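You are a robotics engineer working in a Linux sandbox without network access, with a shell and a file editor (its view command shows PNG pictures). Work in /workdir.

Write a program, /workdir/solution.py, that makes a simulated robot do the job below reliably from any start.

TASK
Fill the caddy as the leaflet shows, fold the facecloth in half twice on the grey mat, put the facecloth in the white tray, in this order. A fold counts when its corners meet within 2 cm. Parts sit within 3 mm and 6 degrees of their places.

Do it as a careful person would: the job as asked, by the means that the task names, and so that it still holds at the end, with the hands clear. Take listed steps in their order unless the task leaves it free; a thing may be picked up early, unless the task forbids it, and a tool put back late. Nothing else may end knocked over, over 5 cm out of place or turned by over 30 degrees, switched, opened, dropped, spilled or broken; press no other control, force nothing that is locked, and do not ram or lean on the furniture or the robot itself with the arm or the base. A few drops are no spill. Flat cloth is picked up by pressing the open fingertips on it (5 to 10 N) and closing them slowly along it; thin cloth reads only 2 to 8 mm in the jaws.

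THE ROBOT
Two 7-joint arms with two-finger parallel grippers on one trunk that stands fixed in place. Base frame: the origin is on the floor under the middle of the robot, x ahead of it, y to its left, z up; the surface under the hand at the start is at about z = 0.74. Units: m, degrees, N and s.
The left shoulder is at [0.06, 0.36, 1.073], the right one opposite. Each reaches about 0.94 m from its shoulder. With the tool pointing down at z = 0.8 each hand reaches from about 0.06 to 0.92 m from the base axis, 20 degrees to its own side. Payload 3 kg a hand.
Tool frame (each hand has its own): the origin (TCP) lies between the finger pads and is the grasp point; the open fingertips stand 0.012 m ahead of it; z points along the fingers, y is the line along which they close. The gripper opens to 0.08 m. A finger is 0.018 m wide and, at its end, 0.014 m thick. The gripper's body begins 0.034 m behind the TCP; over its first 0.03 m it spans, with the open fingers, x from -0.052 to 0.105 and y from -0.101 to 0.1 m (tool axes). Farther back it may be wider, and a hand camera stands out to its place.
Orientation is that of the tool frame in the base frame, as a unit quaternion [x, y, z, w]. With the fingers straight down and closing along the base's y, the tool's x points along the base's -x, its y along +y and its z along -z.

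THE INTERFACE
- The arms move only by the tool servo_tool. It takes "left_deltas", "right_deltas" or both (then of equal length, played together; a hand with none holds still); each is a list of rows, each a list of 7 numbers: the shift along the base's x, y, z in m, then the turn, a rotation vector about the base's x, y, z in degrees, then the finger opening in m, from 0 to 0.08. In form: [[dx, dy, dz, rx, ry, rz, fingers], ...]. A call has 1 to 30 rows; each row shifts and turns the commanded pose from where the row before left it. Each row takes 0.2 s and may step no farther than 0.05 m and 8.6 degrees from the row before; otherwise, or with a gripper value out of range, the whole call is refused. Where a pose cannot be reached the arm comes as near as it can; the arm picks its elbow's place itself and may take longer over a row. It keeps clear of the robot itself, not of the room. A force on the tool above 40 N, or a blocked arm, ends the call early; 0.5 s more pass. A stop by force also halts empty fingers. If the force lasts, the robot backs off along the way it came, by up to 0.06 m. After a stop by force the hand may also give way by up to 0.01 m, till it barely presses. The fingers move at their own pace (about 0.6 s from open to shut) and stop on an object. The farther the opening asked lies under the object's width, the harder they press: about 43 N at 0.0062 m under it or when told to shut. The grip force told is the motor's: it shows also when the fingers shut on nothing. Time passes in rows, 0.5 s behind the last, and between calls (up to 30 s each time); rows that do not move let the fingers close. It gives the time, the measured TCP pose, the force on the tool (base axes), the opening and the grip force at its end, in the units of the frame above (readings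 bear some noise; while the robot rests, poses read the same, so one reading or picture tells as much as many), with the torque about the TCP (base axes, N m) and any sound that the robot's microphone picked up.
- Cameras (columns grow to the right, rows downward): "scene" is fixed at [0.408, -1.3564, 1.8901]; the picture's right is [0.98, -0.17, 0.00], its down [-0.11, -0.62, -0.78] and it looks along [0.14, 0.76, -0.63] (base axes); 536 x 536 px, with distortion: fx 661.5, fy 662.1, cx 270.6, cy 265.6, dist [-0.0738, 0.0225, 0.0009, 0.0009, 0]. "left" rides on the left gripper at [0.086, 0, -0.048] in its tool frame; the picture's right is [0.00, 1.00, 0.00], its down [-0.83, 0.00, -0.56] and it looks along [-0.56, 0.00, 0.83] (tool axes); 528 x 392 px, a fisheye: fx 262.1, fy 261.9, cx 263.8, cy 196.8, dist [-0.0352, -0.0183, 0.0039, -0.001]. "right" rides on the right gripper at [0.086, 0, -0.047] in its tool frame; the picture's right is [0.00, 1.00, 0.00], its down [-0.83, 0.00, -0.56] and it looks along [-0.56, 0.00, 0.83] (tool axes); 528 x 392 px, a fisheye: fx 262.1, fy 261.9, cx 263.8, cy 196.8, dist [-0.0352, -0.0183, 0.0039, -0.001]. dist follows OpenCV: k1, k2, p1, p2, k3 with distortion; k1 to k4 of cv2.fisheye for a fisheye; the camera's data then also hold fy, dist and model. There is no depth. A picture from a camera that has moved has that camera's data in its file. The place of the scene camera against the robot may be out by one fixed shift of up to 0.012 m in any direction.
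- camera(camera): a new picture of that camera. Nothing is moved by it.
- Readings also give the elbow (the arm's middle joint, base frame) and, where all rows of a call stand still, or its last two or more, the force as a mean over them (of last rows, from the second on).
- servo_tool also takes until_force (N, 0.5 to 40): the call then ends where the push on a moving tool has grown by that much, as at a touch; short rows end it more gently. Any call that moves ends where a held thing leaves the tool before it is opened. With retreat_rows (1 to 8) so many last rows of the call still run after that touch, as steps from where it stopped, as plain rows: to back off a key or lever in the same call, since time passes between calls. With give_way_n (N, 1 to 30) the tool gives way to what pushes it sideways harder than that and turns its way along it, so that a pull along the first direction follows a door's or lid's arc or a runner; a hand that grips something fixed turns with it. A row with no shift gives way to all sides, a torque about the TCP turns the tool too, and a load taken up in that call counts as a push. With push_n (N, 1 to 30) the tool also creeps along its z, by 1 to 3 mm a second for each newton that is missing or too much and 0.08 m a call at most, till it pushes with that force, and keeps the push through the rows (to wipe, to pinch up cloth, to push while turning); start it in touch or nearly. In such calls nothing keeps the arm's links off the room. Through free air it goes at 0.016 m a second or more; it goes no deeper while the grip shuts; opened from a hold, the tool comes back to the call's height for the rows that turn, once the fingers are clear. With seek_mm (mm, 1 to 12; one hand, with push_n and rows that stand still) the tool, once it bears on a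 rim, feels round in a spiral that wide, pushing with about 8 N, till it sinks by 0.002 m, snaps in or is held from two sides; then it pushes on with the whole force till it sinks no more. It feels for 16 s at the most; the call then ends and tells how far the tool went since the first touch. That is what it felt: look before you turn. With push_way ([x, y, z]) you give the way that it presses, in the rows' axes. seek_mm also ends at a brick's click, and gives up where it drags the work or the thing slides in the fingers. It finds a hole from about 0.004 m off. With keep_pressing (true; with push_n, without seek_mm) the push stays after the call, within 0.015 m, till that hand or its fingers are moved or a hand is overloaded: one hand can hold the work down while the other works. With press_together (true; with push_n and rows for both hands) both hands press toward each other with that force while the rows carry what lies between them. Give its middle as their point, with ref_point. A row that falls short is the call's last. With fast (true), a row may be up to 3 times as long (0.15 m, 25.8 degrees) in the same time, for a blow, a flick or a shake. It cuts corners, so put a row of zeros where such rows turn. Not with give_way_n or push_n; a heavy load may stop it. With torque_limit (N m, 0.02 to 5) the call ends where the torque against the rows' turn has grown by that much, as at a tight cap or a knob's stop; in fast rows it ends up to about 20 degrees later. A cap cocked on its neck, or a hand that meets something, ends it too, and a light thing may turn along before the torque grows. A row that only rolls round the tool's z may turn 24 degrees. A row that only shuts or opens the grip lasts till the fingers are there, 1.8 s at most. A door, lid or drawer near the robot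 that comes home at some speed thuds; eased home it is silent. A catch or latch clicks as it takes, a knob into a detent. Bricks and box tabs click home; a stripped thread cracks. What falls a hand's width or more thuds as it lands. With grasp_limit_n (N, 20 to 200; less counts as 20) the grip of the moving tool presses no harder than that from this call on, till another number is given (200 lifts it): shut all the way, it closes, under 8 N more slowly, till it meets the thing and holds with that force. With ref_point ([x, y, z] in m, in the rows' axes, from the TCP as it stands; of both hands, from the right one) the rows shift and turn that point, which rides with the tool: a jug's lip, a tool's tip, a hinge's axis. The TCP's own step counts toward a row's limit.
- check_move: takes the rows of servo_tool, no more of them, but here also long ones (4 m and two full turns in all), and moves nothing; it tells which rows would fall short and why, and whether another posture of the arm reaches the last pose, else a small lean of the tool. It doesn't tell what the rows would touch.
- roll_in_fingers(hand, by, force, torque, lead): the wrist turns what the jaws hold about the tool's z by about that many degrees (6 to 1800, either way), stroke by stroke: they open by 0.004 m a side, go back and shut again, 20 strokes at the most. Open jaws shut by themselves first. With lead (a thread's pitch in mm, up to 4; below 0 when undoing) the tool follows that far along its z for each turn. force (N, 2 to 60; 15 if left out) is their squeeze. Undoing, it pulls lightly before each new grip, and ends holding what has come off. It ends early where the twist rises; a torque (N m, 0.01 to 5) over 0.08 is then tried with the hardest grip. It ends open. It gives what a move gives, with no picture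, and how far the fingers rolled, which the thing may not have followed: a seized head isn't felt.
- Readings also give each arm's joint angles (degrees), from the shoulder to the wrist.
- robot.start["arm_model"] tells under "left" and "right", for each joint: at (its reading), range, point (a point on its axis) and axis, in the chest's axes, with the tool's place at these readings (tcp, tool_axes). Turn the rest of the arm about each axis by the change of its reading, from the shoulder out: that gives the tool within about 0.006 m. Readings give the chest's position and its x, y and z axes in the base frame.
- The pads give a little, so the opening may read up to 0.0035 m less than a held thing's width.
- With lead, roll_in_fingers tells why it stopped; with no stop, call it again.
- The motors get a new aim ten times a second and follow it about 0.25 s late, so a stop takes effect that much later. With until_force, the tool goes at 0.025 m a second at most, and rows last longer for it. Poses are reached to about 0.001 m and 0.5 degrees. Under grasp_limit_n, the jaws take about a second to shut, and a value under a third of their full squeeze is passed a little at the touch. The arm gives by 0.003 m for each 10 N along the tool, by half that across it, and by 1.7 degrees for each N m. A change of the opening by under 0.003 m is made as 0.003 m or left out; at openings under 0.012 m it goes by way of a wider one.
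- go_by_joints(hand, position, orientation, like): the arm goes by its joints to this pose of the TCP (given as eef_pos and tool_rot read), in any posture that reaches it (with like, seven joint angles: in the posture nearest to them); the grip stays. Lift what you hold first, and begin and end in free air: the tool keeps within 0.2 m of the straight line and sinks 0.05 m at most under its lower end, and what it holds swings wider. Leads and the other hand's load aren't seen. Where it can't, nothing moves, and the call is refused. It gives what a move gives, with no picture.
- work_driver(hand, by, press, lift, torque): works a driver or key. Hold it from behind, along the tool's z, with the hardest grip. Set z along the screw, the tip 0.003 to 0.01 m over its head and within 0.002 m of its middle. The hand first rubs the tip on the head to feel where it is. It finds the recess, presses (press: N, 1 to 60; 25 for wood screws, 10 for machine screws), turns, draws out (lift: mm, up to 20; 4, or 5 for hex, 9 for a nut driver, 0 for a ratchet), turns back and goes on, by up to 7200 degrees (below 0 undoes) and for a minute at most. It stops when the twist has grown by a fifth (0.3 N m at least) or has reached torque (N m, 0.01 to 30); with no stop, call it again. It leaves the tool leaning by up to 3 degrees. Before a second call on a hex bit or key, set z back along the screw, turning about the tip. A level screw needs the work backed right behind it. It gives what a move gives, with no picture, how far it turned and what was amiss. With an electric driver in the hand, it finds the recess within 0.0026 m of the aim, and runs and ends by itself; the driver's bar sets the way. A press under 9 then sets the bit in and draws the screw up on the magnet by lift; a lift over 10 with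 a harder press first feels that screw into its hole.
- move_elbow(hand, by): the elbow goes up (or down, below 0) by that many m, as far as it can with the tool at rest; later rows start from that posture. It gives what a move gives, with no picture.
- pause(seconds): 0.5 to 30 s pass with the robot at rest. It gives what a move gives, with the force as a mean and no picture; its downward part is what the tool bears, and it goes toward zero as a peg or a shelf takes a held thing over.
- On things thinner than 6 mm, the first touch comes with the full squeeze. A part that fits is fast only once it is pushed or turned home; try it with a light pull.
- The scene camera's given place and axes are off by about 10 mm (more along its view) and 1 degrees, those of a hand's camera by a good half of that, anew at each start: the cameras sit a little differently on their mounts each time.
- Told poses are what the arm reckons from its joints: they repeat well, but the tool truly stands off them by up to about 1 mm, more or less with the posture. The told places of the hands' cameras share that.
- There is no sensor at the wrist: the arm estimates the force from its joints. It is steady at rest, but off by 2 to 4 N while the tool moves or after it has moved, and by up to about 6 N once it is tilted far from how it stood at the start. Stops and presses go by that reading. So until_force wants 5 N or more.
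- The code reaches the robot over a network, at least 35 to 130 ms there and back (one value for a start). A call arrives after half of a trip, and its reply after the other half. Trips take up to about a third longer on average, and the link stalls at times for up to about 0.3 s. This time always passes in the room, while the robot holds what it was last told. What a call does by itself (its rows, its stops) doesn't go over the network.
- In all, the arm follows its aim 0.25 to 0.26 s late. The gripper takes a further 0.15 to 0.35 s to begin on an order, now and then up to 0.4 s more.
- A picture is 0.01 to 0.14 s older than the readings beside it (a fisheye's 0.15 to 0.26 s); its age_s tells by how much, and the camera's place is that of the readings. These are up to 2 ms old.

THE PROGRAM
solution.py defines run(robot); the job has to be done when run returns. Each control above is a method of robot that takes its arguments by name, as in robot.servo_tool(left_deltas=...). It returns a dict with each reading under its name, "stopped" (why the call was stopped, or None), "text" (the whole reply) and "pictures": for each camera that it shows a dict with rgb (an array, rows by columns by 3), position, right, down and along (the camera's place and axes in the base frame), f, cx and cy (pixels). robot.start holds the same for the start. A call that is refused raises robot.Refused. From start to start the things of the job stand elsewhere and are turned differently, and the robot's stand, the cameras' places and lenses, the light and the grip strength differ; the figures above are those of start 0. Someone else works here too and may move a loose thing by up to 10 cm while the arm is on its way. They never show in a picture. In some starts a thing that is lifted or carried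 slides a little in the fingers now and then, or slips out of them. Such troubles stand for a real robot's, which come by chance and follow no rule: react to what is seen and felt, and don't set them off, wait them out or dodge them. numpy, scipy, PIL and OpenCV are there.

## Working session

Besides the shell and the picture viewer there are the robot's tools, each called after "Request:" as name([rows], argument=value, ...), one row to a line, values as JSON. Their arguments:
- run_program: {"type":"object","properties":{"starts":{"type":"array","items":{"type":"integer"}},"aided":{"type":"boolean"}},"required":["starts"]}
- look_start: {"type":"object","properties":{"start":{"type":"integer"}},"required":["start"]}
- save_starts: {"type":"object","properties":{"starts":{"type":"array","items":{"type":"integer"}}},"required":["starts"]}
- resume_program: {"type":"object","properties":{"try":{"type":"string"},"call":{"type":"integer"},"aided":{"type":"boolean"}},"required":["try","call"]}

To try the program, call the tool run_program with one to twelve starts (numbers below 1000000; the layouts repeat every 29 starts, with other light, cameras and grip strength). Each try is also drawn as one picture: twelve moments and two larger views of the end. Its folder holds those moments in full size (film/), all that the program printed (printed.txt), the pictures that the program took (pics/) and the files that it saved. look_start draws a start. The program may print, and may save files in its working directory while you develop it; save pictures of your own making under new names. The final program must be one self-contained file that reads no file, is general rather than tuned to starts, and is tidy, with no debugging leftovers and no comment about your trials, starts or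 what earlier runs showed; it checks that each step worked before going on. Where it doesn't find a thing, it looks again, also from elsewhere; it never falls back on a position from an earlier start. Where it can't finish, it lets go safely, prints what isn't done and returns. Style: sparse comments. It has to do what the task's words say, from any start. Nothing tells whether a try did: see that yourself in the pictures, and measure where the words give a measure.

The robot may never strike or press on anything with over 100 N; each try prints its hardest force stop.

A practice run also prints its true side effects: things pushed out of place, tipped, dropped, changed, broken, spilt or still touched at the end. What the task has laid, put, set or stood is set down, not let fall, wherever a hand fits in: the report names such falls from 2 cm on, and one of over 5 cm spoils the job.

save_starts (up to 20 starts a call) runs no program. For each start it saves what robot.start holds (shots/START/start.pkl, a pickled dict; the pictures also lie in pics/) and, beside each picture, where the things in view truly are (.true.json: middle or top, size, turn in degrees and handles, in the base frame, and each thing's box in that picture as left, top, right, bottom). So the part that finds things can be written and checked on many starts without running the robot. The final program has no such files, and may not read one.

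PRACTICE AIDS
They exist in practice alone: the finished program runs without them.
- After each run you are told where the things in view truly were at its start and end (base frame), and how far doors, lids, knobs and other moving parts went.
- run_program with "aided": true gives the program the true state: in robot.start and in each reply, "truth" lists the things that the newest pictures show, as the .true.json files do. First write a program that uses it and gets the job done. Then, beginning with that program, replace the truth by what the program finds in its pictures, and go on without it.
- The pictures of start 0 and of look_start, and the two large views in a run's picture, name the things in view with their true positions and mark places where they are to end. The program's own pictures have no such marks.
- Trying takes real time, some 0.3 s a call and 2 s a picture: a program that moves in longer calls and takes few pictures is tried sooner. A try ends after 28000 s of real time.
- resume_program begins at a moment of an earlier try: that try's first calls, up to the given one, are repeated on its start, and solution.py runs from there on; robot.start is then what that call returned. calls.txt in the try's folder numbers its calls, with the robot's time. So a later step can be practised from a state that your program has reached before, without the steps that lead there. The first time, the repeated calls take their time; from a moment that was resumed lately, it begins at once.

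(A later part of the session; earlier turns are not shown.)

View /workdir/v/m.png

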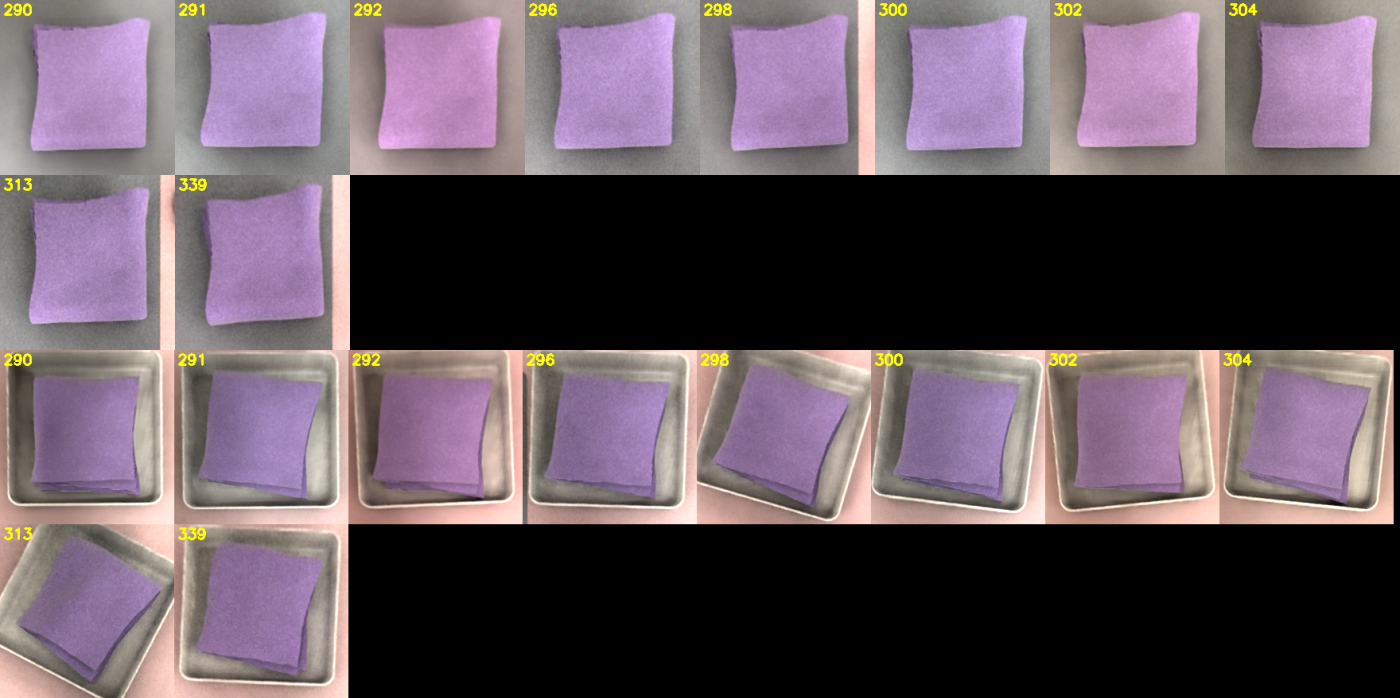

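```bash
cd /workdir; ls src; wc -l src/*; cat src/60_cloth.py; cat mk.sh mkx2.py tt.sh
```

```text
10_shapes.py
20_vision.py
25_search.py
30_arms.py
40_plan.py
45_bench.py
50_caddy.py
55_outline.py
60_cloth.py
90_run.py
  149 src/10_shapes.py
  219 src/20_vision.py
  114 src/25_search.py
  129 src/30_arms.py
  103 src/40_plan.py
  199 src/45_bench.py
  259 src/50_caddy.py
   63 src/55_outline.py
  275 src/60_cloth.py
   18 src/90_run.py
 1528 total


# By the number of folds: the size of the cloth's outline and the height of its corners.
CLOTH = {0: ((0.284, 0.301), 0.744), 1: ((0.148, 0.303), 0.748), 2: ((0.15, 0.16), 0.754)}
PRESS = {'push_way': [0, 0, -1]}
V = dict(stop=3, short=0.025, ddx=-0.006, pl=10, sk=9)


def level(yaw, lean):
    """The right hand with its fingers closing along a bearing, leaning back from it."""
    return leaning(attitude(yaw + 90), -heading(yaw), lean)


class Folder:
    """Folds the facecloth and lays it in the tray."""

    def __init__(self, bench):
        self.bench, self.arms, self.mat = bench, bench.arms, bench.mat.p[:2]
        self.brink = self.mat[0] - 0.185
        self.centre, self.folds = self.mat, 0
        self.hem = 180  # the bearing of the side that the first fold leaves open

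    def outline(self):
        """Look down on the cloth, from more sides if need be, and tell from its size how often it is folded."""
        views = []
        for yaw in (0, 60, -60, 0):
            height, back = (0.93, 0.01) if self.folds == 2 and len(views) != 1 else (1.0, 0.066)
            views.append(self.bench.view_from('right', at(self.centre - heading(yaw) * back, height), yaw))
            rough = rough_patch(views, self.centre, 0.747)
            if not rough:
                continue
            self.centre = rough.middle
            self.folds = min(CLOTH, key=lambda folds: abs(np.log(rough.size.prod() / np.prod(CLOTH[folds][0]))))
            size, z = CLOTH[self.folds]
            patch, count = traced_patch(rough, views, z)
            if count == 4:
                trace('outline', self.folds, np.round(patch.corners * 1000, 1).tolist(), patch.size * 1000, patch.yaw)
                truth_cloth(self.folds)
                if abs(np.sort(patch.sides) - np.repeat(size, 2)).max() > 0.03:
                    raise Trouble('the facecloth does not lie neatly')
                self.hem += wrap(patch.yaw + 90 * patch.size.argmin() - self.hem, 180 if self.folds == 1 else 90)
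                return patch
        raise Trouble('the facecloth was not found')

    def look_again(self, patch):
        """The outline as both hands see it from close by; raises if the cloth has been moved."""
        near, _ = traced_patch(patch, [self.arms.look(hand) for hand in HANDS], CLOTH[self.folds][1])
        trace('near', _, np.round((near.corners - patch.corners) * 1000, 1).tolist())
        if not any(0 < shift < 0.012 for shift in np.linalg.norm(near.corners - patch.corners, axis=1)):
            raise Trouble('the facecloth has moved')
        return near

    def hover(self, poses, opening):
        arms = self.arms
        arms.travel({hand: [(at(arms.aim[hand][0], max(arms.aim[hand][0][2], CRUISE)), None, None),
                            (at(p, CRUISE), q, opening), (p, None, None)] for hand, (p, q) in poses.items()},
                    rest=2, grasp_limit_n=200)

    def press(self, places, force):
        """Set the open fingertips on the cloth."""
        z = 0.766 + PLY * self.folds
        self.arms.travel({hand: [(at(p, z + 0.02), None, None)] for hand, p in places.items()})
        self.arms.travel({hand: [(at(p, z), None, None)] for hand, p in places.items()}, step=0.01)
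        self.arms.move(dict.fromkeys(places, [(None, None, None)] * 10), push_n=force, **PRESS)

    def pinch(self, places):
        """Press on the cloth and gather it between the fingers of both hands; if one misses, spread it out again."""
        arms = self.arms
        self.press(places, 9)
        closing = [(None, None, opening) for opening in np.linspace(0.055, 0, 11)[1:]]
        arms.move(dict.fromkeys(HANDS, closing), rest=3, push_n=9, **PRESS)
        arms.move(dict.fromkeys(HANDS, [(None, None, 0)]), rest=2)
        trace('holds', [self.arms.opening(hand) for hand in HANDS])
        if min(arms.opening(hand) for hand in HANDS) < 0.002:
            spreading = [(None, None, opening) for opening in np.linspace(0.025, 0.059, 9)]
            arms.move(dict.fromkeys(HANDS, [(None, None, 0)] * 4), push_n=10, **PRESS)
            arms.move(dict.fromkeys(HANDS, spreading), rest=3, push_n=10, **PRESS)
            arms.move({hand: [(arms.aim[hand][0] + 0.07 * UP, None, None)] for hand in HANDS}, step=0.015)
            raise Trouble('the facecloth was missed')

    def drag(self, hand, start, end, yaw, turn, opening=0.07):
        """Press the fingertips on the cloth, turn it and draw it along."""
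        arms, q = self.arms, attitude(yaw + turn)
        self.hover({hand: (at(start, 0.85), attitude(yaw))}, opening)
        self.press({hand: start}, 8)
        way = [(None, q, None)] * bool(self.folds) + [(at(end, arms.aim[hand][0][2]), q, None)]
        arms.move({hand: way}, step=0.005, push_n=8, **PRESS)
        arms.shift(hand, 0.07 * UP, step=0.015)

    def is_crowded(self, patch):
        """Whether the sides of the flat cloth are too near other things, or too far off, for both hands."""
        others = self.bench.others()
        sides = np.vstack([np.linspace(*patch.corners[pair], 20) for pair in ([0, 3], [1, 2])])
        hands = [attitude(patch.yaw + 90 * SIDE[hand]).apply(hand_points(0.055))
                 + at(patch.ends[hand] - SIDE[hand] * 0.018 * patch.left, 0.755) for hand in HANDS]
        return (gap(np.c_[sides, np.full(len(sides), 0.745)], others).min() < 0.005
                or gap(np.vstack(hands), others).min() < 0.012
                or min(spare_reach(hand, at(patch.ends[hand], 0.755), attitude()) for hand in HANDS) < 0.01)

    def arrange(self, patch):
        """Give the flat cloth room, or draw a ruck out of one of its sides; gives whether there was any need."""
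        middle = self.mat + (0, -0.005)
        if self.is_crowded(patch) and (np.linalg.norm(patch.middle - middle) > 0.012 or abs(patch.yaw) > 4):
            self.centre = middle
            self.drag('right', patch.middle, self.centre, patch.yaw, -patch.yaw)
            return True
        for hand, corner, side in zip(HANDS, patch.corners, patch.sides[::2]):
            missing = CLOTH[0][0][0] - side
            if missing > 0.005:
                start = corner + 0.045 * patch.ahead - 0.025 * SIDE[hand] * patch.left
                self.bench.park('right' if hand == 'left' else 'left')
                self.drag(hand, start, start - (missing + 0.004) * patch.ahead, patch.yaw + 90 * SIDE[hand], 0, 0.02)
                return True
        return False

    def first_fold(self, patch):
        """Lift the cloth by the middles of its sides, so that it hangs in two, and lay it down away from the robot."""
        arms = self.arms

        def grips(patch):
            return {hand: patch.ends[hand] - SIDE[hand] * 0.018 * patch.left - 0.002 * patch.ahead for hand in HANDS}

        for hand in HANDS[::-1]:
            p = grips(patch)[hand] + 0.04 * SIDE[hand] * patch.left
            self.hover({hand: (at(p, 0.9), attitude(patch.yaw + 90 * SIDE[hand]))}, 0.055)
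        self.hover({hand: (at(p, 0.82), None) for hand, p in grips(patch).items()}, 0.055)
        places = grips(self.look_again(patch))
        self.pinch(places)
        arms.travel({hand: [(at(p - SIDE[hand] * 0.003 * patch.left, 0.92), None, None)] for hand, p in places.items()},
                    step=0.012)
        half = np.linalg.norm(places['left'] - places['right']) / 2 - 0.003
        # The way down is shallow at first, so that the hems trail and don't tuck under.
        ways = {hand: [(at(self.mat + (x, SIDE[hand] * half), z), attitude(90 * SIDE[hand]), None)
                       for x, z in ((-0.185, 0.915), (-0.18, 0.893), (-0.11, 0.866), (-0.005, 0.772))] for hand in HANDS}
        arms.travel({hand: way[:1] for hand, way in ways.items()}, step=0.015, rest=3)
        arms.travel({hand: way[1:] for hand, way in ways.items()}, step=0.012, rest=2)
        arms.move(dict.fromkeys(HANDS, [(None, None, 0.035)]), rest=2)
        arms.move({hand: [(arms.aim[hand][0] + (0.02, 0, 0.06), None, None)] for hand in HANDS}, step=0.015)
        self.centre, self.folds, self.hem = self.mat + (-0.05, 0), 1, 180

    def slide_out(self, patch, hem, y):
        """Turn the folded cloth and slide it till its near end overhangs the table's edge; gives its outline there."""
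        length = patch.size[round((self.hem + 90 - patch.yaw) / 90) % 2]
        end = np.array([self.brink - 0.03 - PLY * self.folds + length / 2, y])
        for _ in range(5):
            turn, off = wrap(hem - self.hem), patch.corners[2:].mean(0) - end - (length / 2, 0)
            trace('off', turn, off * 1000)
            if abs(turn) < 5 and abs(off[0]) < 0.007 and abs(off[1]) < 0.03:
                return patch
            # The cloth lags a little behind the fingers.
            lead = 0.035 * (end - patch.middle) - (0.003, 0)
            self.drag('right', patch.middle, end + lead, -turn / 2, turn + np.clip(0.2 * turn, -3, 3))
            self.centre, self.hem = end, self.hem + turn
            patch = self.outline()
        raise Trouble("the facecloth could not be slid to the table's edge")

    def clamp(self, p, lean):
        """Take all layers of the overhang by their faces; bend them up to a lean before squeezing, so they don't shear."""
        arms, before = self.arms, p - (0.045, 0, 0)
        way_in = [(at(p, 0.95), level(0, 0), 0.08), (at(before, 0.9), level(0, 80), None), (before, None, None)]
        arms.travel({'right': way_in})
        arms.travel({'right': [(p, None, None)]}, step=0.015)
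        arms.move({'right': [(None, None, opening) for opening in np.linspace(0.07, 0.026, 6)]}, rest=1)
        for_bend = [(p + (0.04 * (a - np.sin(a)) + 0.016 * (1 - np.cos(a)), 0, 0.04 * (1 - np.cos(a)) + 0.012 * np.sin(a)),
                     level(0, 90 - np.degrees(a)), None) for a in np.radians(np.arange(17, 91 - lean, 7))]
        arms.travel({'right': for_bend + [(None, None, None)]})
        arms.go('right', opening=0, rest=4)
        peek(self, 'right', 'clamp', 0)
        if arms.opening('right') < 0.0033 * self.folds:
            arms.move({'right': [(None, None, 0.03), *for_bend[::-1], (p, level(0, 80), 0.08)]}, step=0.015, rest=3)
            arms.move({'right': [(before, None, None), *way_in[1::-1]]}, step=0.02)
            raise Trouble('not all layers of the facecloth were caught')

    def second_fold(self, patch):
        """Turn the strip so that one end overhangs the table's edge, and bring that end over onto the other."""
        arms = self.arms
        places = np.linspace(self.mat[1], self.mat[1] - 0.095, 20).clip(-0.12)
        spare = [spare_reach('right', np.array([self.brink + 0.262, y + 0.02, 0.8]), attitude()) for y in places]
        patch = self.slide_out(patch, 90, places[np.argmax(np.minimum(spare, 0.01))])
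        near, far = patch.corners[[0, 3]]
        start, along = np.array([self.brink - 0.016, patch.corners[:2, 1].mean() + 0.02]), unit(far - near)
        aside = np.array([-along[1], along[0]])
        end = far - ((start - near) @ along + V['short']) * along + ((start - near) @ aside + V['ddx']) * aside

        def within_reach(p, lean):
            leans = (more for more in np.arange(lean, 25) if spare_reach('right', p, level(0, more)) > 0.006)
            return p, level(patch.yaw * (80 - lean) / 40, next(leans, max(lean, 25))), None

        def turning_over(angle):
            p = start + (end - start) * (1 - np.cos(angle)) / 2
            return within_reach(at(p, 0.75 + 0.024 * angle / np.pi + 0.1 * np.sin(angle)), 80 * max(1 - angle / 2.3, 0))

        self.clamp(at(start, 0.747), 80)
        arms.travel({'right': [turning_over(angle) for angle in np.radians([*range(15, 151, 15), 162, 172, 180])]},
                    step=0.02, rest=2)
        trace('lean', np.degrees(np.arccos(-arms.aim['right'][1].apply(UP)[2])))
        arms.go('right', opening=0.035, rest=3)
        arms.move({'right': [within_reach(at(end + 0.03 * along, 0.814), 0)]}, step=0.012)
        self.centre, self.folds = patch.middle + 0.075 * patch.ahead, 2

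    def laying(self, patch, grip):
        """The poses that lay the hanging cloth down square in the middle of the tray, its spine first."""
        tray = self.bench.tray
        outward = bearing(tray.p - shoulder('right'))
        # Held off its middle, the cloth hangs askew by this much.
        skew = V['sk']
        yaw = outward + wrap(tray.yaw - patch.yaw + skew - outward, 90)
        flat = tray.p[:2] + spin(yaw - skew).apply(at(grip[:2] - patch.middle, 0))[:2]
        length = patch.corners[:, 0].max() - grip[0]
        first = at(flat + (length - 0.036) * heading(yaw), 0.764 + length)
        poses = []
        for p in np.linspace(first, at(flat + 0.006 * heading(yaw), 0.785), 9):
            lean = next((lean for lean in range(45, 30, -1) if p[2] + heading(lean) @ (0.034, -0.102) > 0.772), 30)
            q = level(yaw, lean)
            poses.append((p - at(heading(outward), 0) * max(0, 0.005 - spare_reach('right', p, q)), q, None))
        return poses, yaw

    def into_tray(self, patch):
        """Slide the open end over the table's edge, take it there and lay the cloth in the tray."""
        arms, bench, tray = self.arms, self.bench, self.bench.tray
        bench.track_tray([bench.view_from('right', at(tray.p + (-0.06, 0.03, 0), 0.95))])
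        # Well to the left of the shoulder, the wrist can tilt all the way without flipping over.
        patch = self.slide_out(patch, -90, -0.04)
        grip = np.array([self.brink - 0.016, patch.corners[:2, 1].mean() - 0.03, 0.75])
        self.clamp(grip, V['pl'])
        high = self.laying(patch, grip)[0][0][0][2] + 0.055
        arms.travel({'right': [(grip + (0.035, 0, 0.07), None, None), (at(grip + (0.08, 0, 0), high), level(0, 0), None)]},
                    step=0.012, rest=2)
        for _ in range(3):
            (poses, yaw), planned = self.laying(patch, grip), tray.copy()
            arms.travel({'right': [(at(tray.p[:2] - 0.06 * heading(yaw), high), level(yaw, 10), None)]}, step=0.02, rest=2)
            bench.track_tray([arms.look('right')])
            trace('tray', tray.support, (tray.p - planned.p) * 1000, wrap(tray.yaw - planned.yaw, 90))
            if np.linalg.norm(tray.p - planned.p) < 0.02:
                break
        if arms.opening('right') < 0.006:
            raise Trouble('the facecloth slipped')
        poses, yaw = self.laying(patch, grip)
        arms.travel({'right': [(at(poses[0][0], high), poses[0][1], None)]}, step=0.02, rest=3)
        arms.travel({'right': poses}, step=0.01, rest=1)
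        peek(self, 'right', 'laid', yaw)
        arms.move({'right': [(None, None, opening) for opening in np.linspace(0.02, 0.04, 4)]}, rest=2)
        arms.shift('right', -0.06 * arms.aim['right'][1].apply(UP), step=0.01)
        arms.go('right', at(arms.aim['right'][0], 0.93), level(yaw, 0))
        self.centre = tray.p[:2]

    def is_in_tray(self):
        tray = self.bench.tray
        if np.linalg.norm(self.centre - tray.p[:2]) > 0.05:
            return False
        views = [self.bench.view_from('right', at(tray.p[:2] - 0.02 * heading(yaw), 0.93), yaw) for yaw in (0, 50)]
        patch = rough_patch(views, tray.p, 0.755)
        self.bench.track_tray(views)
        if patch: trace('outline', 2, np.round(patch.corners * 1000, 1).tolist(), patch.size * 1000, patch.yaw, 'IN', (patch.middle - tray.p[:2]) * 1000, tray.yaw)
        truth_cloth(2)
        return bool(patch) and np.linalg.norm(patch.middle - tray.p[:2]) < 0.03

    def fold_and_stow(self):
        bench = self.bench
        for attempt in range(V.get('n', 12)):
            bench.park('left')
            if self.arms.is_twisted('right'):
                bench.park('right')
            if self.is_in_tray():
                return
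            patch = self.outline()
            if self.folds >= V['stop']: return
            try:
                if self.folds or attempt > 4 or not self.arrange(patch):
                    (self.first_fold, self.second_fold, self.into_tray)[self.folds](patch)
            except Trouble as trouble:
                trace('TROUBLE', trouble)
                if V.get('quit'): return
                bench.let_go()
        raise Trouble('the facecloth could not be taken')
#!/bin/sh
cd /workdir; cat src/*.py "$@" tail.py > solution.py; python3 -m py_compile solution.py
# usage: mk({start: overrides}) ; the start is recognised by the order of tray place and a hash-free key (scene picture mean)
import os,pickle,numpy as np
from tab import truth as truth0
HOOK='''

def truth_cloth(tag):
    t=[t for t in _LOG[-1]['truth'] or [] if t['name']=='facecloth']
    if not t: return
    t=t[0]; c=np.array(t['own_corners'])[:,:2]
    trace('##',tag,np.round(c*1000).astype(int).tolist(),'top',t['top_z'],t['lies_open'])
def snap(F):
    if V.get('snap'): F.arms.robot.r.camera(camera='scene')
def peek(F,hand,tag,yaw,look=True):
    if look: F.arms.look(hand)
    t=[t for t in _LOG[-1]['truth'] or [] if t['name']=='facecloth']
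    if not t: return
    t=t[0]; c=np.array(t['own_corners']); p,q=F.arms.pose(hand)
    trace('%%',tag,F.folds,np.round(spin(-yaw).apply(c-p)*1000).astype(int).tolist(),round(F.arms.opening(hand)*1000,1),F.arms.state[hand+'_grip_force'],F.arms.state[hand+'_contact_force'][2],len(_LOG)-1)
'''
def mk(variants, full=False, base=dict(sy=-0.02), extra=''):
    """variants: {layout: [dicts]} or list; picked by the try's folder name if it can be seen"""
    src=HOOK+'''
TAB=%r
_run0=run
def run(robot):
    V.update(%r)
    t=[t for t in robot.start.get('truth') or [] if t['name']=='tray']
    v=min(TAB.items(),key=lambda kv:np.hypot(*np.subtract(kv[0],t[0]['top'][:2])))[1] if t and TAB else {}
    V.update(v); trace('VAR',str(v).replace(' ','').replace("'",''))
    if not %r: Filler.fill=lambda s: None
    _run0(robot)
'''%({tuple(truth0(s%29)['tray']['top'][:2]):v for s,v in variants.items()},base,full)+extra
    open('xc.py','w').write(src); os.system('./mk.sh xc.py')
python3 sd.py $1; sed -i "s/4 if f=='1' else 6/4 if f=='1' else 8/" t44.py; python3 t44.py $1 2; cp v/m.png v/a.png; python3 t44.py $1 t && python3 -c "
import cv2,numpy as np
a,b=cv2.imread('v/a.png'),cv2.imread('v/m.png'); w=max(a.shape[1],b.shape[1])
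m=np.vstack([np.pad(x,((0,0),(0,w-x.shape[1]),(0,0))) for x in (a,b)]); cv2.imwrite('v/m.png',cv2.resize(m,None,fx=min(1,1400/w),fy=min(1,1400/w),interpolation=cv2.INTER_AREA))"; date -u
```

```bash
cd /workdir; cat src/30_arms.py src/40_plan.py src/45_bench.py src/90_run.py; cat tail.py
```

```text
class Trouble(Exception):
    """A step that didn't work."""


def attitude(yaw=0.0, pitch=0.0):
    """Fingers down and closing along y, then leaning away from the camera's side and turned about the vertical."""
    return Rot.from_euler('ZY', [yaw, -pitch], degrees=True) * Rot.from_quat([0, 1, 0, 0])


def leaning(q, towards, degrees):
    """The attitude q with the wrist moved over towards a level direction."""
    return Rot.from_rotvec(np.radians(degrees) * np.array([-towards[1], towards[0], 0])) * q


def shoulder(hand):
    return np.array([0.06, 0.36 * SIDE[hand], 1.073])


def spare_reach(hand, p, q):
    fingers = q.apply(UP)
    wrist = p - 0.207 * fingers - shoulder(hand)
    along = (wrist * fingers).sum(-1)
    across = np.sqrt(np.maximum((wrist ** 2).sum(-1) - along ** 2, 0))
    return 0.708 - np.hypot(along, across - 0.088)


def yaw_of(hand, q):
    """The turn of a hand about the vertical, within the range of its wrist."""
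    middle = -40 * SIDE[hand]
    return wrap(bearing(q.apply([0, 1, 0])) - 90 - middle) + middle


def turning(hand, start, end, least=1):
    """The number of steps of a turn that stays within the wrist's range, and the attitudes on its way."""
    rolled = max(abs(q.apply([0, 1, 0])[2]) for q in (start, end)) > 0.5
    turn = 0 if rolled or (end * start.inv()).magnitude() < 0.15 else yaw_of(hand, end) - yaw_of(hand, start)
    lean = (spin(-turn) * end * start.inv()).as_rotvec()
    angle = np.hypot(turn, np.degrees(np.linalg.norm(lean))) + 0.1 * abs(turn) * np.linalg.norm(lean)
    count = max(least, int(np.ceil(angle / 7.5 - 1e-6)))
    return count, [spin(turn * t) * Rot.from_rotvec(lean * t) * start for t in np.linspace(0, 1, count + 1)]


class Arms:
    """Moves both hands through absolute poses and takes their pictures."""

    def __init__(self, robot):
        self.robot = robot
        self.state = robot.start
        self.aim = {hand: self.pose(hand) for hand in HANDS}
        self.asked = {hand: 0.08 for hand in HANDS}
        self.eyes = {hand: Eye() for hand in HANDS}

    def pose(self, hand):
        return np.array(self.state[hand + '_eef_pos']), Rot.from_quat(self.state[hand + '_tool_rot'])

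    def opening(self, hand):
        return self.state[hand + '_opening']

    def call(self, control, **arguments):
        try:
            self.state = getattr(self.robot, control)(**arguments)
        except self.robot.Refused as refusal:
            self.aim = {hand: self.pose(hand) for hand in HANDS}
            raise Trouble(f'a move was refused ({refusal})') from None

    def look(self, hand):
        picture = self.robot.camera(camera=hand)['pictures'][hand]
        return View(picture, self.eyes[hand], self.pose(hand), self.opening(hand))

    def rows(self, paths, step, rest):
        rows = {hand: [] for hand in paths}
        for leg in zip(*paths.values()):
            starts, count = dict(self.aim), 1
            for hand, (p, q, opening) in zip(paths, leg):
                p0, q0 = starts[hand]
                self.aim[hand] = p, q = p0 if p is None else np.array(p, float), q0 if q is None else q
                count = max(count, int(np.ceil(np.linalg.norm(p - p0) / step - 1e-6)), turning(hand, q0, q)[0])
                if opening is not None:
                    self.asked[hand] = float(np.clip(opening, 0, 0.08))
            for hand in paths:
                (p0, q0), (p, q) = starts[hand], self.aim[hand]
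                way = turning(hand, q0, q, count)[1]
                rows[hand] += [[*((p - p0) / count), *(b * a.inv()).as_rotvec(degrees=True), self.asked[hand]]
                               for a, b in zip(way, way[1:])]
        return {hand: rows[hand] + [[0] * 6 + [self.asked[hand]]] * rest for hand in paths}

    def move(self, paths, step=0.04, rest=0, **options):
        """Follow waypoints (position, attitude, opening; None keeps it). Gives why it ended early, or None."""
        rows, halted = self.rows(paths, step, rest), False
        for i in range(0, len(rows[next(iter(paths))]), 30):
            self.call('servo_tool', **{hand + '_deltas': rows[hand][i:i + 30] for hand in paths}, **options)
            halted = 'out of reach' in self.state['text']
            if halted or self.state['stopped']:
                break
        why, pushing = self.state['stopped'], 'push_n' in options
        for hand in paths:
            p, q = self.pose(hand)
            off, turned = np.linalg.norm(p - self.aim[hand][0]), (q * self.aim[hand][1].inv()).magnitude()
            free = np.linalg.norm(self.state[hand + '_contact_force']) < 5
            if not pushing and (off > (0.008 if halted else 0.02) or turned > 0.07):
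                trace('short', hand, (p - self.aim[hand][0]) * 1000, np.degrees(turned), why, self.state[hand + '_joint angles'])
                why = why or 'the arm fell short'
            if why or halted or pushing or (free and off > 0.0015):
                self.aim[hand] = (p, q)
        return why

    def go(self, hand, p=None, q=None, opening=None, **options):
        return self.move({hand: [(p, q, opening)]}, **options)

    def travel(self, paths, **options):
        why = self.move(paths, **options)
        if why:
            raise Trouble(why)

    def is_twisted(self, hand):
        """Whether the shoulder or the wrist has swung round towards the end of its range."""
        first, second, _, _, fifth, sixth, _ = self.state[hand + '_joint angles']
        return abs(first) > 100 or second < -30 or (abs(fifth) > 120 and sixth < 0)

    def untwist(self, hand, p, q):
        trace('UNTWIST', hand, self.state[hand + '_joint angles'])
        self.call('go_by_joints', hand=hand, position=p.tolist(), orientation=q.as_quat().tolist(),
                  like=[0, 10, 0, 115, 0, 55, 0])
        self.aim[hand] = self.pose(hand)

    def shift(self, hand, by, **options):
        return self.go(hand, self.aim[hand][0] + by, **options)


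# Ways to hold each thing: height of the grip over its foot, width there, turn of the hand against the thing,
# and how far from its middle (m, degrees).
GRIPS = {
    'bottle': [(0.076, 0.018, 0, 0)], 'jar': [(0.042, 0.05, 0, 0)], 'block': [(0.072, 0.025, 0, 0)],
    'tub': [(0.044, 0.037, 0, 0)], 'lid': [(0.029, 0.013, 0, 0)], 'dropper': [(0.055, 0.015, 0, 0)],
    'bowl': [(0.036, 0.056, 0, 0)],
    'brush': [(0.026, 0.066, 90, -0.004), (0.026, 0.021, 0, 0.021), (0.026, 0.021, 0, -0.021)],
}
FALLEN_GRIPS = {
    'bottle': [(0.048, 0.03, 0, 0)], 'jar': [(0.032, 0.05, 0, 0)], 'block': [(0.05, 0.025, 0, 0)],
    'tub': [(0.032, 0.037, 0, 0)], 'lid': [(0.014, 0.052, 0, 0)], 'dropper': [(0.032, 0.025, 0, 0)],
    'bowl': [(0.03, 0.054, 0, 0)], 'brush': [(0.014, 0.07, 90, 0)],
}


def hand_points(opening):
    """Points over the gripper, its camera, its fingers and the wrist, in the tool's frame."""
    half = opening / 2
    parts = [((-0.022, 0.022), (-0.102, 0.102), -0.034), ((-0.033, 0.033), (-0.04, 0.04), -0.055),
             ((-0.053, -0.02), (-0.016, 0.016), -0.038), ((0.072, 0.108), (-0.016, 0.016), -0.042),
             ((0.02, 0.072), (-0.016, 0.016), -0.05)]
    for side in (1, -1):
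        parts += [((-0.011, 0.011), (side * half, side * (half + 0.015)), 0.012),
                  ((-0.011, 0.011), (side * half, side * (half + 0.027)), -0.01)]
    faces = [box_corners(*(np.linspace(a, b, int(abs(b - a) / 0.012) + 2) for a, b in (x, y)), [z]) for x, y, z in parts]
    wrist = [np.c_[heading(np.arange(0, 360, 30)).T * radius, np.full(12, z)]
             for radius, z in ((0.055, -0.09), (0.06, -0.13), (0.09, -0.17), (0.09, -0.22))]
    return np.vstack(faces + wrist)


def gap(points, things):
    """Distance from each point to the nearest of the things, below zero inside one."""
    nearest = np.ones(points.shape[:-1])
    for thing in things:
        local = (points - thing.p) @ thing.q.as_matrix()
        for piece in thing.pieces:
            half = np.ptp(piece.rings[0, :, :2], axis=0) / 2
            if thing.period:
                outside = abs(local[..., :2] - piece.rings[0, :, :2].mean(0)) - half
                level = np.linalg.norm(outside.clip(0), axis=-1) + outside.max(-1).clip(None, 0)
            else:
                level = np.linalg.norm(local[..., :2], axis=-1) - half[0]
            above = local[..., 2] - piece.rings[1, 0, 2]
            distance = np.hypot(level.clip(0), above.clip(0)) + np.maximum(level, above).clip(None, 0)
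            nearest = np.minimum(nearest, distance)
    return nearest


class Pose(NamedTuple):
    merit: float
    p: np.ndarray
    q: Rot
    room: float


def best_pose(hand, thing, grip, pitch, play, things, back):
    """The best way round for the hand to hold a thing where it is, with so much play between the fingers."""
    height, width, turn, offset = grip
    things = [other for other in things if np.linalg.norm(other.p - thing.p) < 0.2 + other.radius]
    yaws = turn + np.arange(0, 360, thing.period or 7.5)
    q = thing.q * Rot.from_euler('z', yaws[:, None], degrees=True) * attitude(0, pitch)
    usable = (abs(q.apply([0, 1, 0])[:, 2]) < 0.35) & (q.apply(UP)[:, 2] < -0.3)
    if not usable.any():
        return Pose(-9, thing.p, q[0], -1)
    yaws, q = yaws[usable], q[usable]
    p = thing.world(height * UP + offset * np.c_[heading(yaws).T, 0 * yaws])
    p[:, 2] = np.maximum(p[:, 2], max(thing.points()[:, 2].min(), TABLE) + 0.0185)
    world = np.einsum('kij,nj->kni', q.as_matrix(), hand_points(min(width + play, 0.08))) + p[:, None]
    leaflet = (back + 0.7 * (world[..., 2] - TABLE) - world[..., 0]) * 0.8 + 0.01
    room = np.minimum(gap(world, things), np.minimum(leaflet, world[..., 2] - TABLE + 0.002)).min(1)
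    camera, seen = p + q.apply([0.086, 0, -0.048]), thing.p + 0.02 * UP
    sight = gap(seen + (camera - seen)[:, None] * np.linspace(0.3, 0.9, 7)[:, None], things).min(1)
    closing = q.apply([0, 1, 0]).T
    yaws = wrap(bearing(closing) - 90 + 40 * SIDE[hand]) - 40 * SIDE[hand]
    wrist = SIDE[hand] * (yaws - bearing(thing.p - shoulder(hand)))
    spare = spare_reach(hand, p, q)
    merit = np.minimum(room, 0.008) * 3 + np.minimum(room, 0.02) + 0.2 * sight.clip(-0.01, 0.01) - 4e-5 * abs(wrist)
    merit += 20 * np.minimum(spare - 0.002, 0) + np.minimum(spare - 0.01, 0) - (wrist > 110) - (wrist < -195)
    merit -= 0.5 * closing[2] ** 2
    best = merit.argmax()
    return Pose(merit[best], p[best], q[best], room[best])


def plan_transfer(hand, thing, goals, things, back):
    """Choose the grip and the hand's poses for taking a thing and standing it at one of the goals."""
    pitches = (0, 5, -5, 10, -10, 15, -15, 20) if thing.tilt < 3 else range(-140, 141, 10)
    plans = []
    for grip in GRIPS[thing.name] + FALLEN_GRIPS[thing.name] * int(thing.tilt > 20):
        for pitch in pitches:
            take = best_pose(hand, thing, grip, pitch, 0.024, things, back)
            for goal in goals if take.room > -0.01 or not plans else ():
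                put = best_pose(hand, goal, grip, pitch, 0.012, things, back)
                plans.append((take.merit + put.merit - 4e-4 * abs(pitch) - 0.2 * abs(grip[3]), grip, take, put, goal))
    return max(plans, key=lambda plan: plan[0])[1:]


def seat_of(name, caddy):
    """The thing as it stands once it is in its place."""
    u, v, _, depth = POCKETS['jar' if name == 'lid' else name]
    foot = caddy.world(np.array([u, v, 24 - depth]) / 1000)
    return Thing(name, foot + 0.043 * UP, caddy.q, 0.0069) if name == 'lid' else Thing(name, foot, caddy.q, depth / 1000)


CRUISE = 0.885
PLY = 0.005


class Bench:
    """What stands on the table, and how it is found."""

    def __init__(self, arms):
        self.arms = arms
        self.things = {name: Thing(name) for name in SHAPES}
        self.caddy, self.mat, self.tray = (self.things[name] for name in ('caddy', 'mat', 'tray'))
        self.found, self.seated = set(), []

    def others(self, *names):
        return [self.things[name] for name in self.things if name in self.found - {'mat', *names}]

    def back_edge(self):
        """How far ahead the table is known to be free of the leaflet."""
        return max(self.caddy.points()[:, 0].max(), self.mat.p[0] + 0.17) + 0.015

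    def park(self, hand):
        arms = self.arms
        p, aside = arms.aim[hand][0], np.array([0.63, 0.5 * SIDE[hand], 1.0])
        if np.linalg.norm(p - aside) > 0.01:
            arms.move({hand: [(at(p, max(p[2], 0.93)), None, None), (aside, attitude(), 0.08)]})
        if arms.is_twisted(hand):
            arms.untwist(hand, aside, attitude())

    def let_go(self):
        """Lower whatever the hands still hold till it rests, and draw the open fingers back."""
        arms = self.arms
        hands = [hand for hand in HANDS if arms.asked[hand] == 0]
        if hands:
            arms.move({hand: [(at(arms.aim[hand][0], TABLE + 0.025), None, None)] for hand in hands},
                      step=0.004, until_force=7)
            arms.move({hand: [(None, None, arms.opening(hand) + 0.02)] for hand in hands}, rest=4)
            arms.move({hand: [(arms.aim[hand][0] - arms.aim[hand][1].apply(0.06 * UP), None, None)] for hand in hands},
                      step=0.012)

    def view_from(self, hand, p, yaw=0, opening=0.08):
        """A picture from a pose, or from as near to it as the arm reaches."""
        p, q, now = np.array(p, float), attitude(yaw), self.arms.aim[hand][0]
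        p[0] = min(p[0], self.back_edge() - 0.04) if 'caddy' in self.found else p[0]
        p -= unit(at(p - shoulder(hand), 0)) * max(0, 0.005 - spare_reach(hand, p, q))
        self.arms.move({hand: [(at(now, max(now[2], CRUISE)), None, None), (at(p, max(p[2], CRUISE)), q, opening),
                               (p, None, None)]}, rest=1)
        return self.arms.look(hand)

    def views_round(self, hand, centre, height, opening=0.08):
        return [self.view_from(hand, at(centre[:2] - heading(yaw) * 0.3 * (height - 0.8), height), yaw, opening)
                for yaw in (60, 0, -60)]

    def locate(self, thing, views, centre, reach, least=0.55):
        """Look for a thing that stands near a point; gives whether it was found."""
        others, step = self.others(thing.name), 0.006 if thing.radius < 0.1 else 0.012
        places = grid(np.subtract(centre[:2], reach), np.add(centre[:2], reach), step)
        places[:, 2] = TABLE + PLY * (thing.radius < 0.1) * self.over_cloth(places)
        places = places[(gap(places + 0.004 * UP, others) > 0.006) & self.over_table(places)]
        result = standing(thing, views, places, step, others)
        if result.support > least:
            thing.take_pose(result)
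            self.found.add(thing.name)
        return result.support > least

    def over_table(self, places):
        x, y, _ = (places - self.mat.p).T
        return (x > -0.185) & (x < 0.3) & (abs(y - 0.01) < 0.68)

    def over_cloth(self, places):
        return (abs(places - self.mat.p)[..., :2] < 0.135).all(-1)

    def survey(self):
        """Find everything, from other places too if the first pictures lack the mat, the tray or the caddy."""
        for look, wanted in ((self.survey_right, {'mat', 'tray'}), (self.survey_left, {'caddy'})):
            for offset in np.array([(0, 0, 0), (0.03, -0.08, 0.03), (-0.03, 0.08, -0.03)]):
                if not wanted <= self.found:
                    look(offset)
            if not wanted <= self.found:
                raise Trouble(f'the {min(wanted - self.found)} was not found')
            self.park('right')

    def survey_right(self, offset):
        views = [self.view_from('right', p + offset, yaw) for p, yaw in
                 (((0.6, -0.22, 1.02), 0), ((0.68, -0.33, 0.98), 65), ((0.62, -0.02, 1.0), -55))]
        places = grid((0.6, -0.32), (0.86, 0.2), 0.014)
        search(self.mat, views, places, 0.014, [0])
        views += [self.view_from('right', at(self.mat.p + by, 0.91), yaw) for by, yaw in
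                  (((-0.06, -0.1, 0), -25), ((-0.03, -0.16, 0), 60))]
        calibrate(self.arms.eyes['right'], views, self.mat, places, [0], [0])
        if self.mat.support > 0.3:
            self.found.add('mat')
            self.locate(self.tray, views, self.mat.p + (0.08, -0.4, 0), 0.18, 0.4)
            self.locate(self.things['lid'], views, self.mat.p + (0, -0.3, 0), (0.22, 0.38))

    def survey_left(self, offset):
        views = [self.view_from('left', p + offset, yaw) for p, yaw in
                 (((0.68, 0.5, 1.0), -65), ((0.58, 0.34, 1.02), 0), ((0.68, 0.24, 1.0), 65))]
        places = grid((0.58, 0.0), (0.95, 0.62), 0.014)
        search(self.caddy, views, places, 0.014)
        views += [self.view_from('left', at(self.caddy.p + (-0.03, -0.01 * side, 0), 0.89), 65 * side)
                  for side in (1, 0, -1)]
        calibrate(self.arms.eyes['left'], views, self.caddy, places, None, [0, 180])
        if self.caddy.support > 0.6:
            self.found.add('caddy')
            for name in ('bottle', 'block', 'bowl', 'dropper', 'brush', 'tub', 'jar'):
                self.locate(self.things[name], views[:3], self.mat.p + (0, 0.35, 0), (0.22, 0.36))

    def track_caddy(self, views):
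        """Fit the caddy where it was, or else search round there; what is in it goes along."""
        caddy, others = self.caddy.copy(), self.others('caddy')
        if fit(caddy, views, ON_TABLE, (6, 3, 2), others) < 0.5:
            places = grid(self.caddy.p - 0.13, self.caddy.p + 0.13, 0.012)
            yaws = self.caddy.yaw + np.arange(-45, 46, 15)
            caddy = standing(caddy, views, places, 0.012, self.others('caddy', *self.seated), yaws)
        if caddy.support < 0.5:
            return False
        self.caddy.take_pose(caddy)
        for name in self.seated:
            self.things[name].take_pose(seat_of(name, caddy))
        return True

    def track_tray(self, views):
        """Fit the tray where it was, or else search round there, leaving aside what the cloth hides."""
        for view in views:
            view.known_clear = view.clear * (cv2.dilate(view.share['cloth'], np.ones((7, 7))) < 0.5)
        tray = self.tray.copy()
        if fit(tray, views, ON_TABLE, (8, 5, 3, 2)) > 0.5:
            self.tray.take_pose(tray)
        else:
            self.locate(self.tray, views, self.tray.p, 0.13, 0.4)

    def is_there(self, thing, view):
        """Fit a standing thing near where it is thought to be; gives whether it is there."""
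        fits = [thing.copy(), thing.copy()]
        for guess, reaches in zip(fits, ((3, 3, 2), (10, 5, 3, 2))):
            fit(guess, [view], ON_TABLE, reaches, self.others(thing.name))
        guess = max(fits, key=lambda result: result.support)
        trace('there', thing.name, fits[0].support, fits[1].support, (guess.p - thing.p) * 1000)
        if guess.support < 0.45 or likeness(guess, [view], guess.p[None], guess.q)[0] < 0.2:
            return False
        thing.take_pose(guess)
        return True

    def is_seated(self, thing, views):
        """Whether the pictures show a thing upright and all the way down in its place in the caddy."""
        seat, others = seat_of(thing.name, self.caddy), self.others(thing.name)
        fits = [Thing(thing.name, seat.p + rise * UP, seat.q, seat.sunk - rise) for rise in (0, seat.sunk)]
        for guess in fits:
            fit(guess, views, (0.002, 0.002, 0.003, 4, 6, 3), (4, 3, 2), others, axes=seat.q)
        seen = max(fits, key=lambda guess: guess.support + 0.05 * (guess is fits[0]))
        off = np.linalg.norm(seen.middle - seat.middle)
        trace('seen', thing.name, seen.support, fits[1].support, off * 1000, seen.tilt)
        if seen.support < 0.55 or off > 0.004 or seen.tilt > (10 if thing.name == 'brush' else 4.5):
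            return False
        thing.take_pose(seat)
        self.found.add(thing.name)
        return True

    def neighbours_moved(self, view, target):
        """Find anew the loose things near the target that are plainly no longer where they were."""
        moved = False
        for thing in self.others(target.name, 'caddy', 'tray', *self.seated):
            was = thing.p
            if np.linalg.norm(was - target.p) < 0.2 and thing.tilt < 1 and view.shows(thing, self.others(thing.name)):
                if likeness(thing, [view], was[None], thing.q)[0] < 0.1 and self.locate(thing, [view], was, 0.12, 0.7):
                    trace('neighbour', thing.name, (thing.p - was) * 1000)
                    moved |= np.linalg.norm(thing.p - was) > 0.008
        return moved

    def find(self, hand, thing):
        """Look from several sides for a thing, however it stands or lies, first near where it last was."""
        self.found.discard(thing.name)
        known = thing.p[0] > 0.3
        centre = thing.middle if known else self.mat.p + (-0.035, 0.3 * SIDE[hand], 0)
        for reach, height in ((0.13, 0.9), (0.3, 1.0)) if known else ((0.38, 1.0),):
            views = self.views_round(hand, centre, height)
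            if hand == 'left' and self.track_caddy(views) and thing.sunk and self.is_seated(thing, views):
                return
            if self.locate(thing, views, centre, reach, 0.75):
                return
            others = self.others(thing.name)
            on_table, seat = Thing(thing.name), seat_of(thing.name, self.caddy)
            self.locate(on_table, views, centre, reach)
            self.found.discard(thing.name)
            on_caddy = standing(thing, views, self.caddy.world(grid((-0.115, -0.065), (0.12, 0.07), 0.006, 0.024)),
                                0.006, others)
            guesses = [Thing(thing.name, seat.p + share * seat.sunk * UP, seat.q) for share in (0.5, 1)]
            anyhow = fallen(thing, views, centre, reach, self.over_table, others, guesses)
            thing.take_pose(max(on_table, on_caddy, anyhow, key=lambda found: found.support - 0.06 * (found is anyhow)))
            trace('find', thing.name, on_table.support, on_caddy.support, anyhow.support, anyhow.middle * 1000, anyhow.tilt)
            if thing.support > 0.55:
                if thing.name == 'block' and thing.tilt > 90:
                    thing.place(thing.middle, thing.q * Rot.from_euler('x', np.pi))
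                self.found.add(thing.name)
                return
        thing.take_pose(Thing(thing.name))
        raise Trouble(f'the {thing.name} was not found')


def run(robot):
    bench, folder = Bench(Arms(robot)), None
    try:
        bench.survey()
        Filler(bench).fill()
        folder = Folder(bench)
        folder.fold_and_stow()
    except Trouble as trouble:
        undone = [f'the {name} is not in the caddy' for name in ORDER if name not in bench.seated]
        undone += ['the facecloth is not folded twice'] * (not folder or folder.folds < 2)
        print(f'Stopped, as {trouble}. Not done:', '; '.join([*undone, 'the facecloth is not in the tray']) + '.')
        trace('TROUBLE final', trouble)
    with contextlib.suppress(Trouble):
        bench.let_go()
        for hand in HANDS:
            bench.park(hand)


import pickle, inspect, traceback
np.set_printoptions(precision=1,suppress=True,linewidth=200)
_LOG=[]; _T=[0.0]; _B=[None]
def trace(*a):
    with open('out.txt','a') as f: print(f'{_T[0]:.1f}',*[round(float(x),3) if isinstance(x,(float,np.floating)) else x for x in a],file=f)
class _Spy:
    def __init__(s,r): s.r=r; s.Refused=r.Refused; s.start=r.start; s.st=r.start; s.n=0
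    def __getattr__(s,name):
        def call(**k):
            a=getattr(s.r,name)(**k); s.n+=1; st=[f.function for f in inspect.stack(0)[1:8]]
            who=next((f for f in st if f not in('call','look','move','go','travel','shift','view_from','views_round','<listcomp>','<dictcomp>')),'')
            if name=='camera':
                b=_B[0]; fr=[f.frame.f_locals for f in inspect.stack(0)[1:8]]; th=next((f['thing'].name for f in fr if isinstance(f.get('thing'),Thing)),'')
                _LOG.append(dict(tag=who,thing=th,n=s.n,cam=k['camera'],pic=a['pictures'][k['camera']],st={u:v for u,v in s.st.items() if u not in('pictures','truth')},truth=a.get('truth'),
                   eye={h:(e.error,e.table) for h,e in b.arms.eyes.items()},things={n:(t.p,t.q.as_quat()) for n,t in b.things.items() if n in b.found},hold=None))
                with open('log.pkl','ab') as f: pickle.dump(_LOG[-1],f)
                trace('  pic',len(_LOG)-1,'call',s.n,who,th)
            elif 'time' in a:
                s.st=a; _T[0]=a['time']
                if name!='servo_tool' or a['stopped'] and 'until_force' not in k or 'push_n' in k:
                    trace('  call',s.n,who,*[f"{h[0]} {a[h+'_eef_pos']} F{a[h+'_contact_force']} op{a[h+'_opening']} g{a[h+'_grip_force']}" for h in HANDS if h+'_deltas' in k],(a['stopped'] or '')[:60])
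            return a
        return call
_init=Bench.__init__
def _i(s,*a): _B[0]=s; _init(s,*a)
Bench.__init__=_i
_run=run
def run(robot):
    try: _run(_Spy(robot))
    except Exception: trace(traceback.format_exc()); print(traceback.format_exc()[-90:])
```

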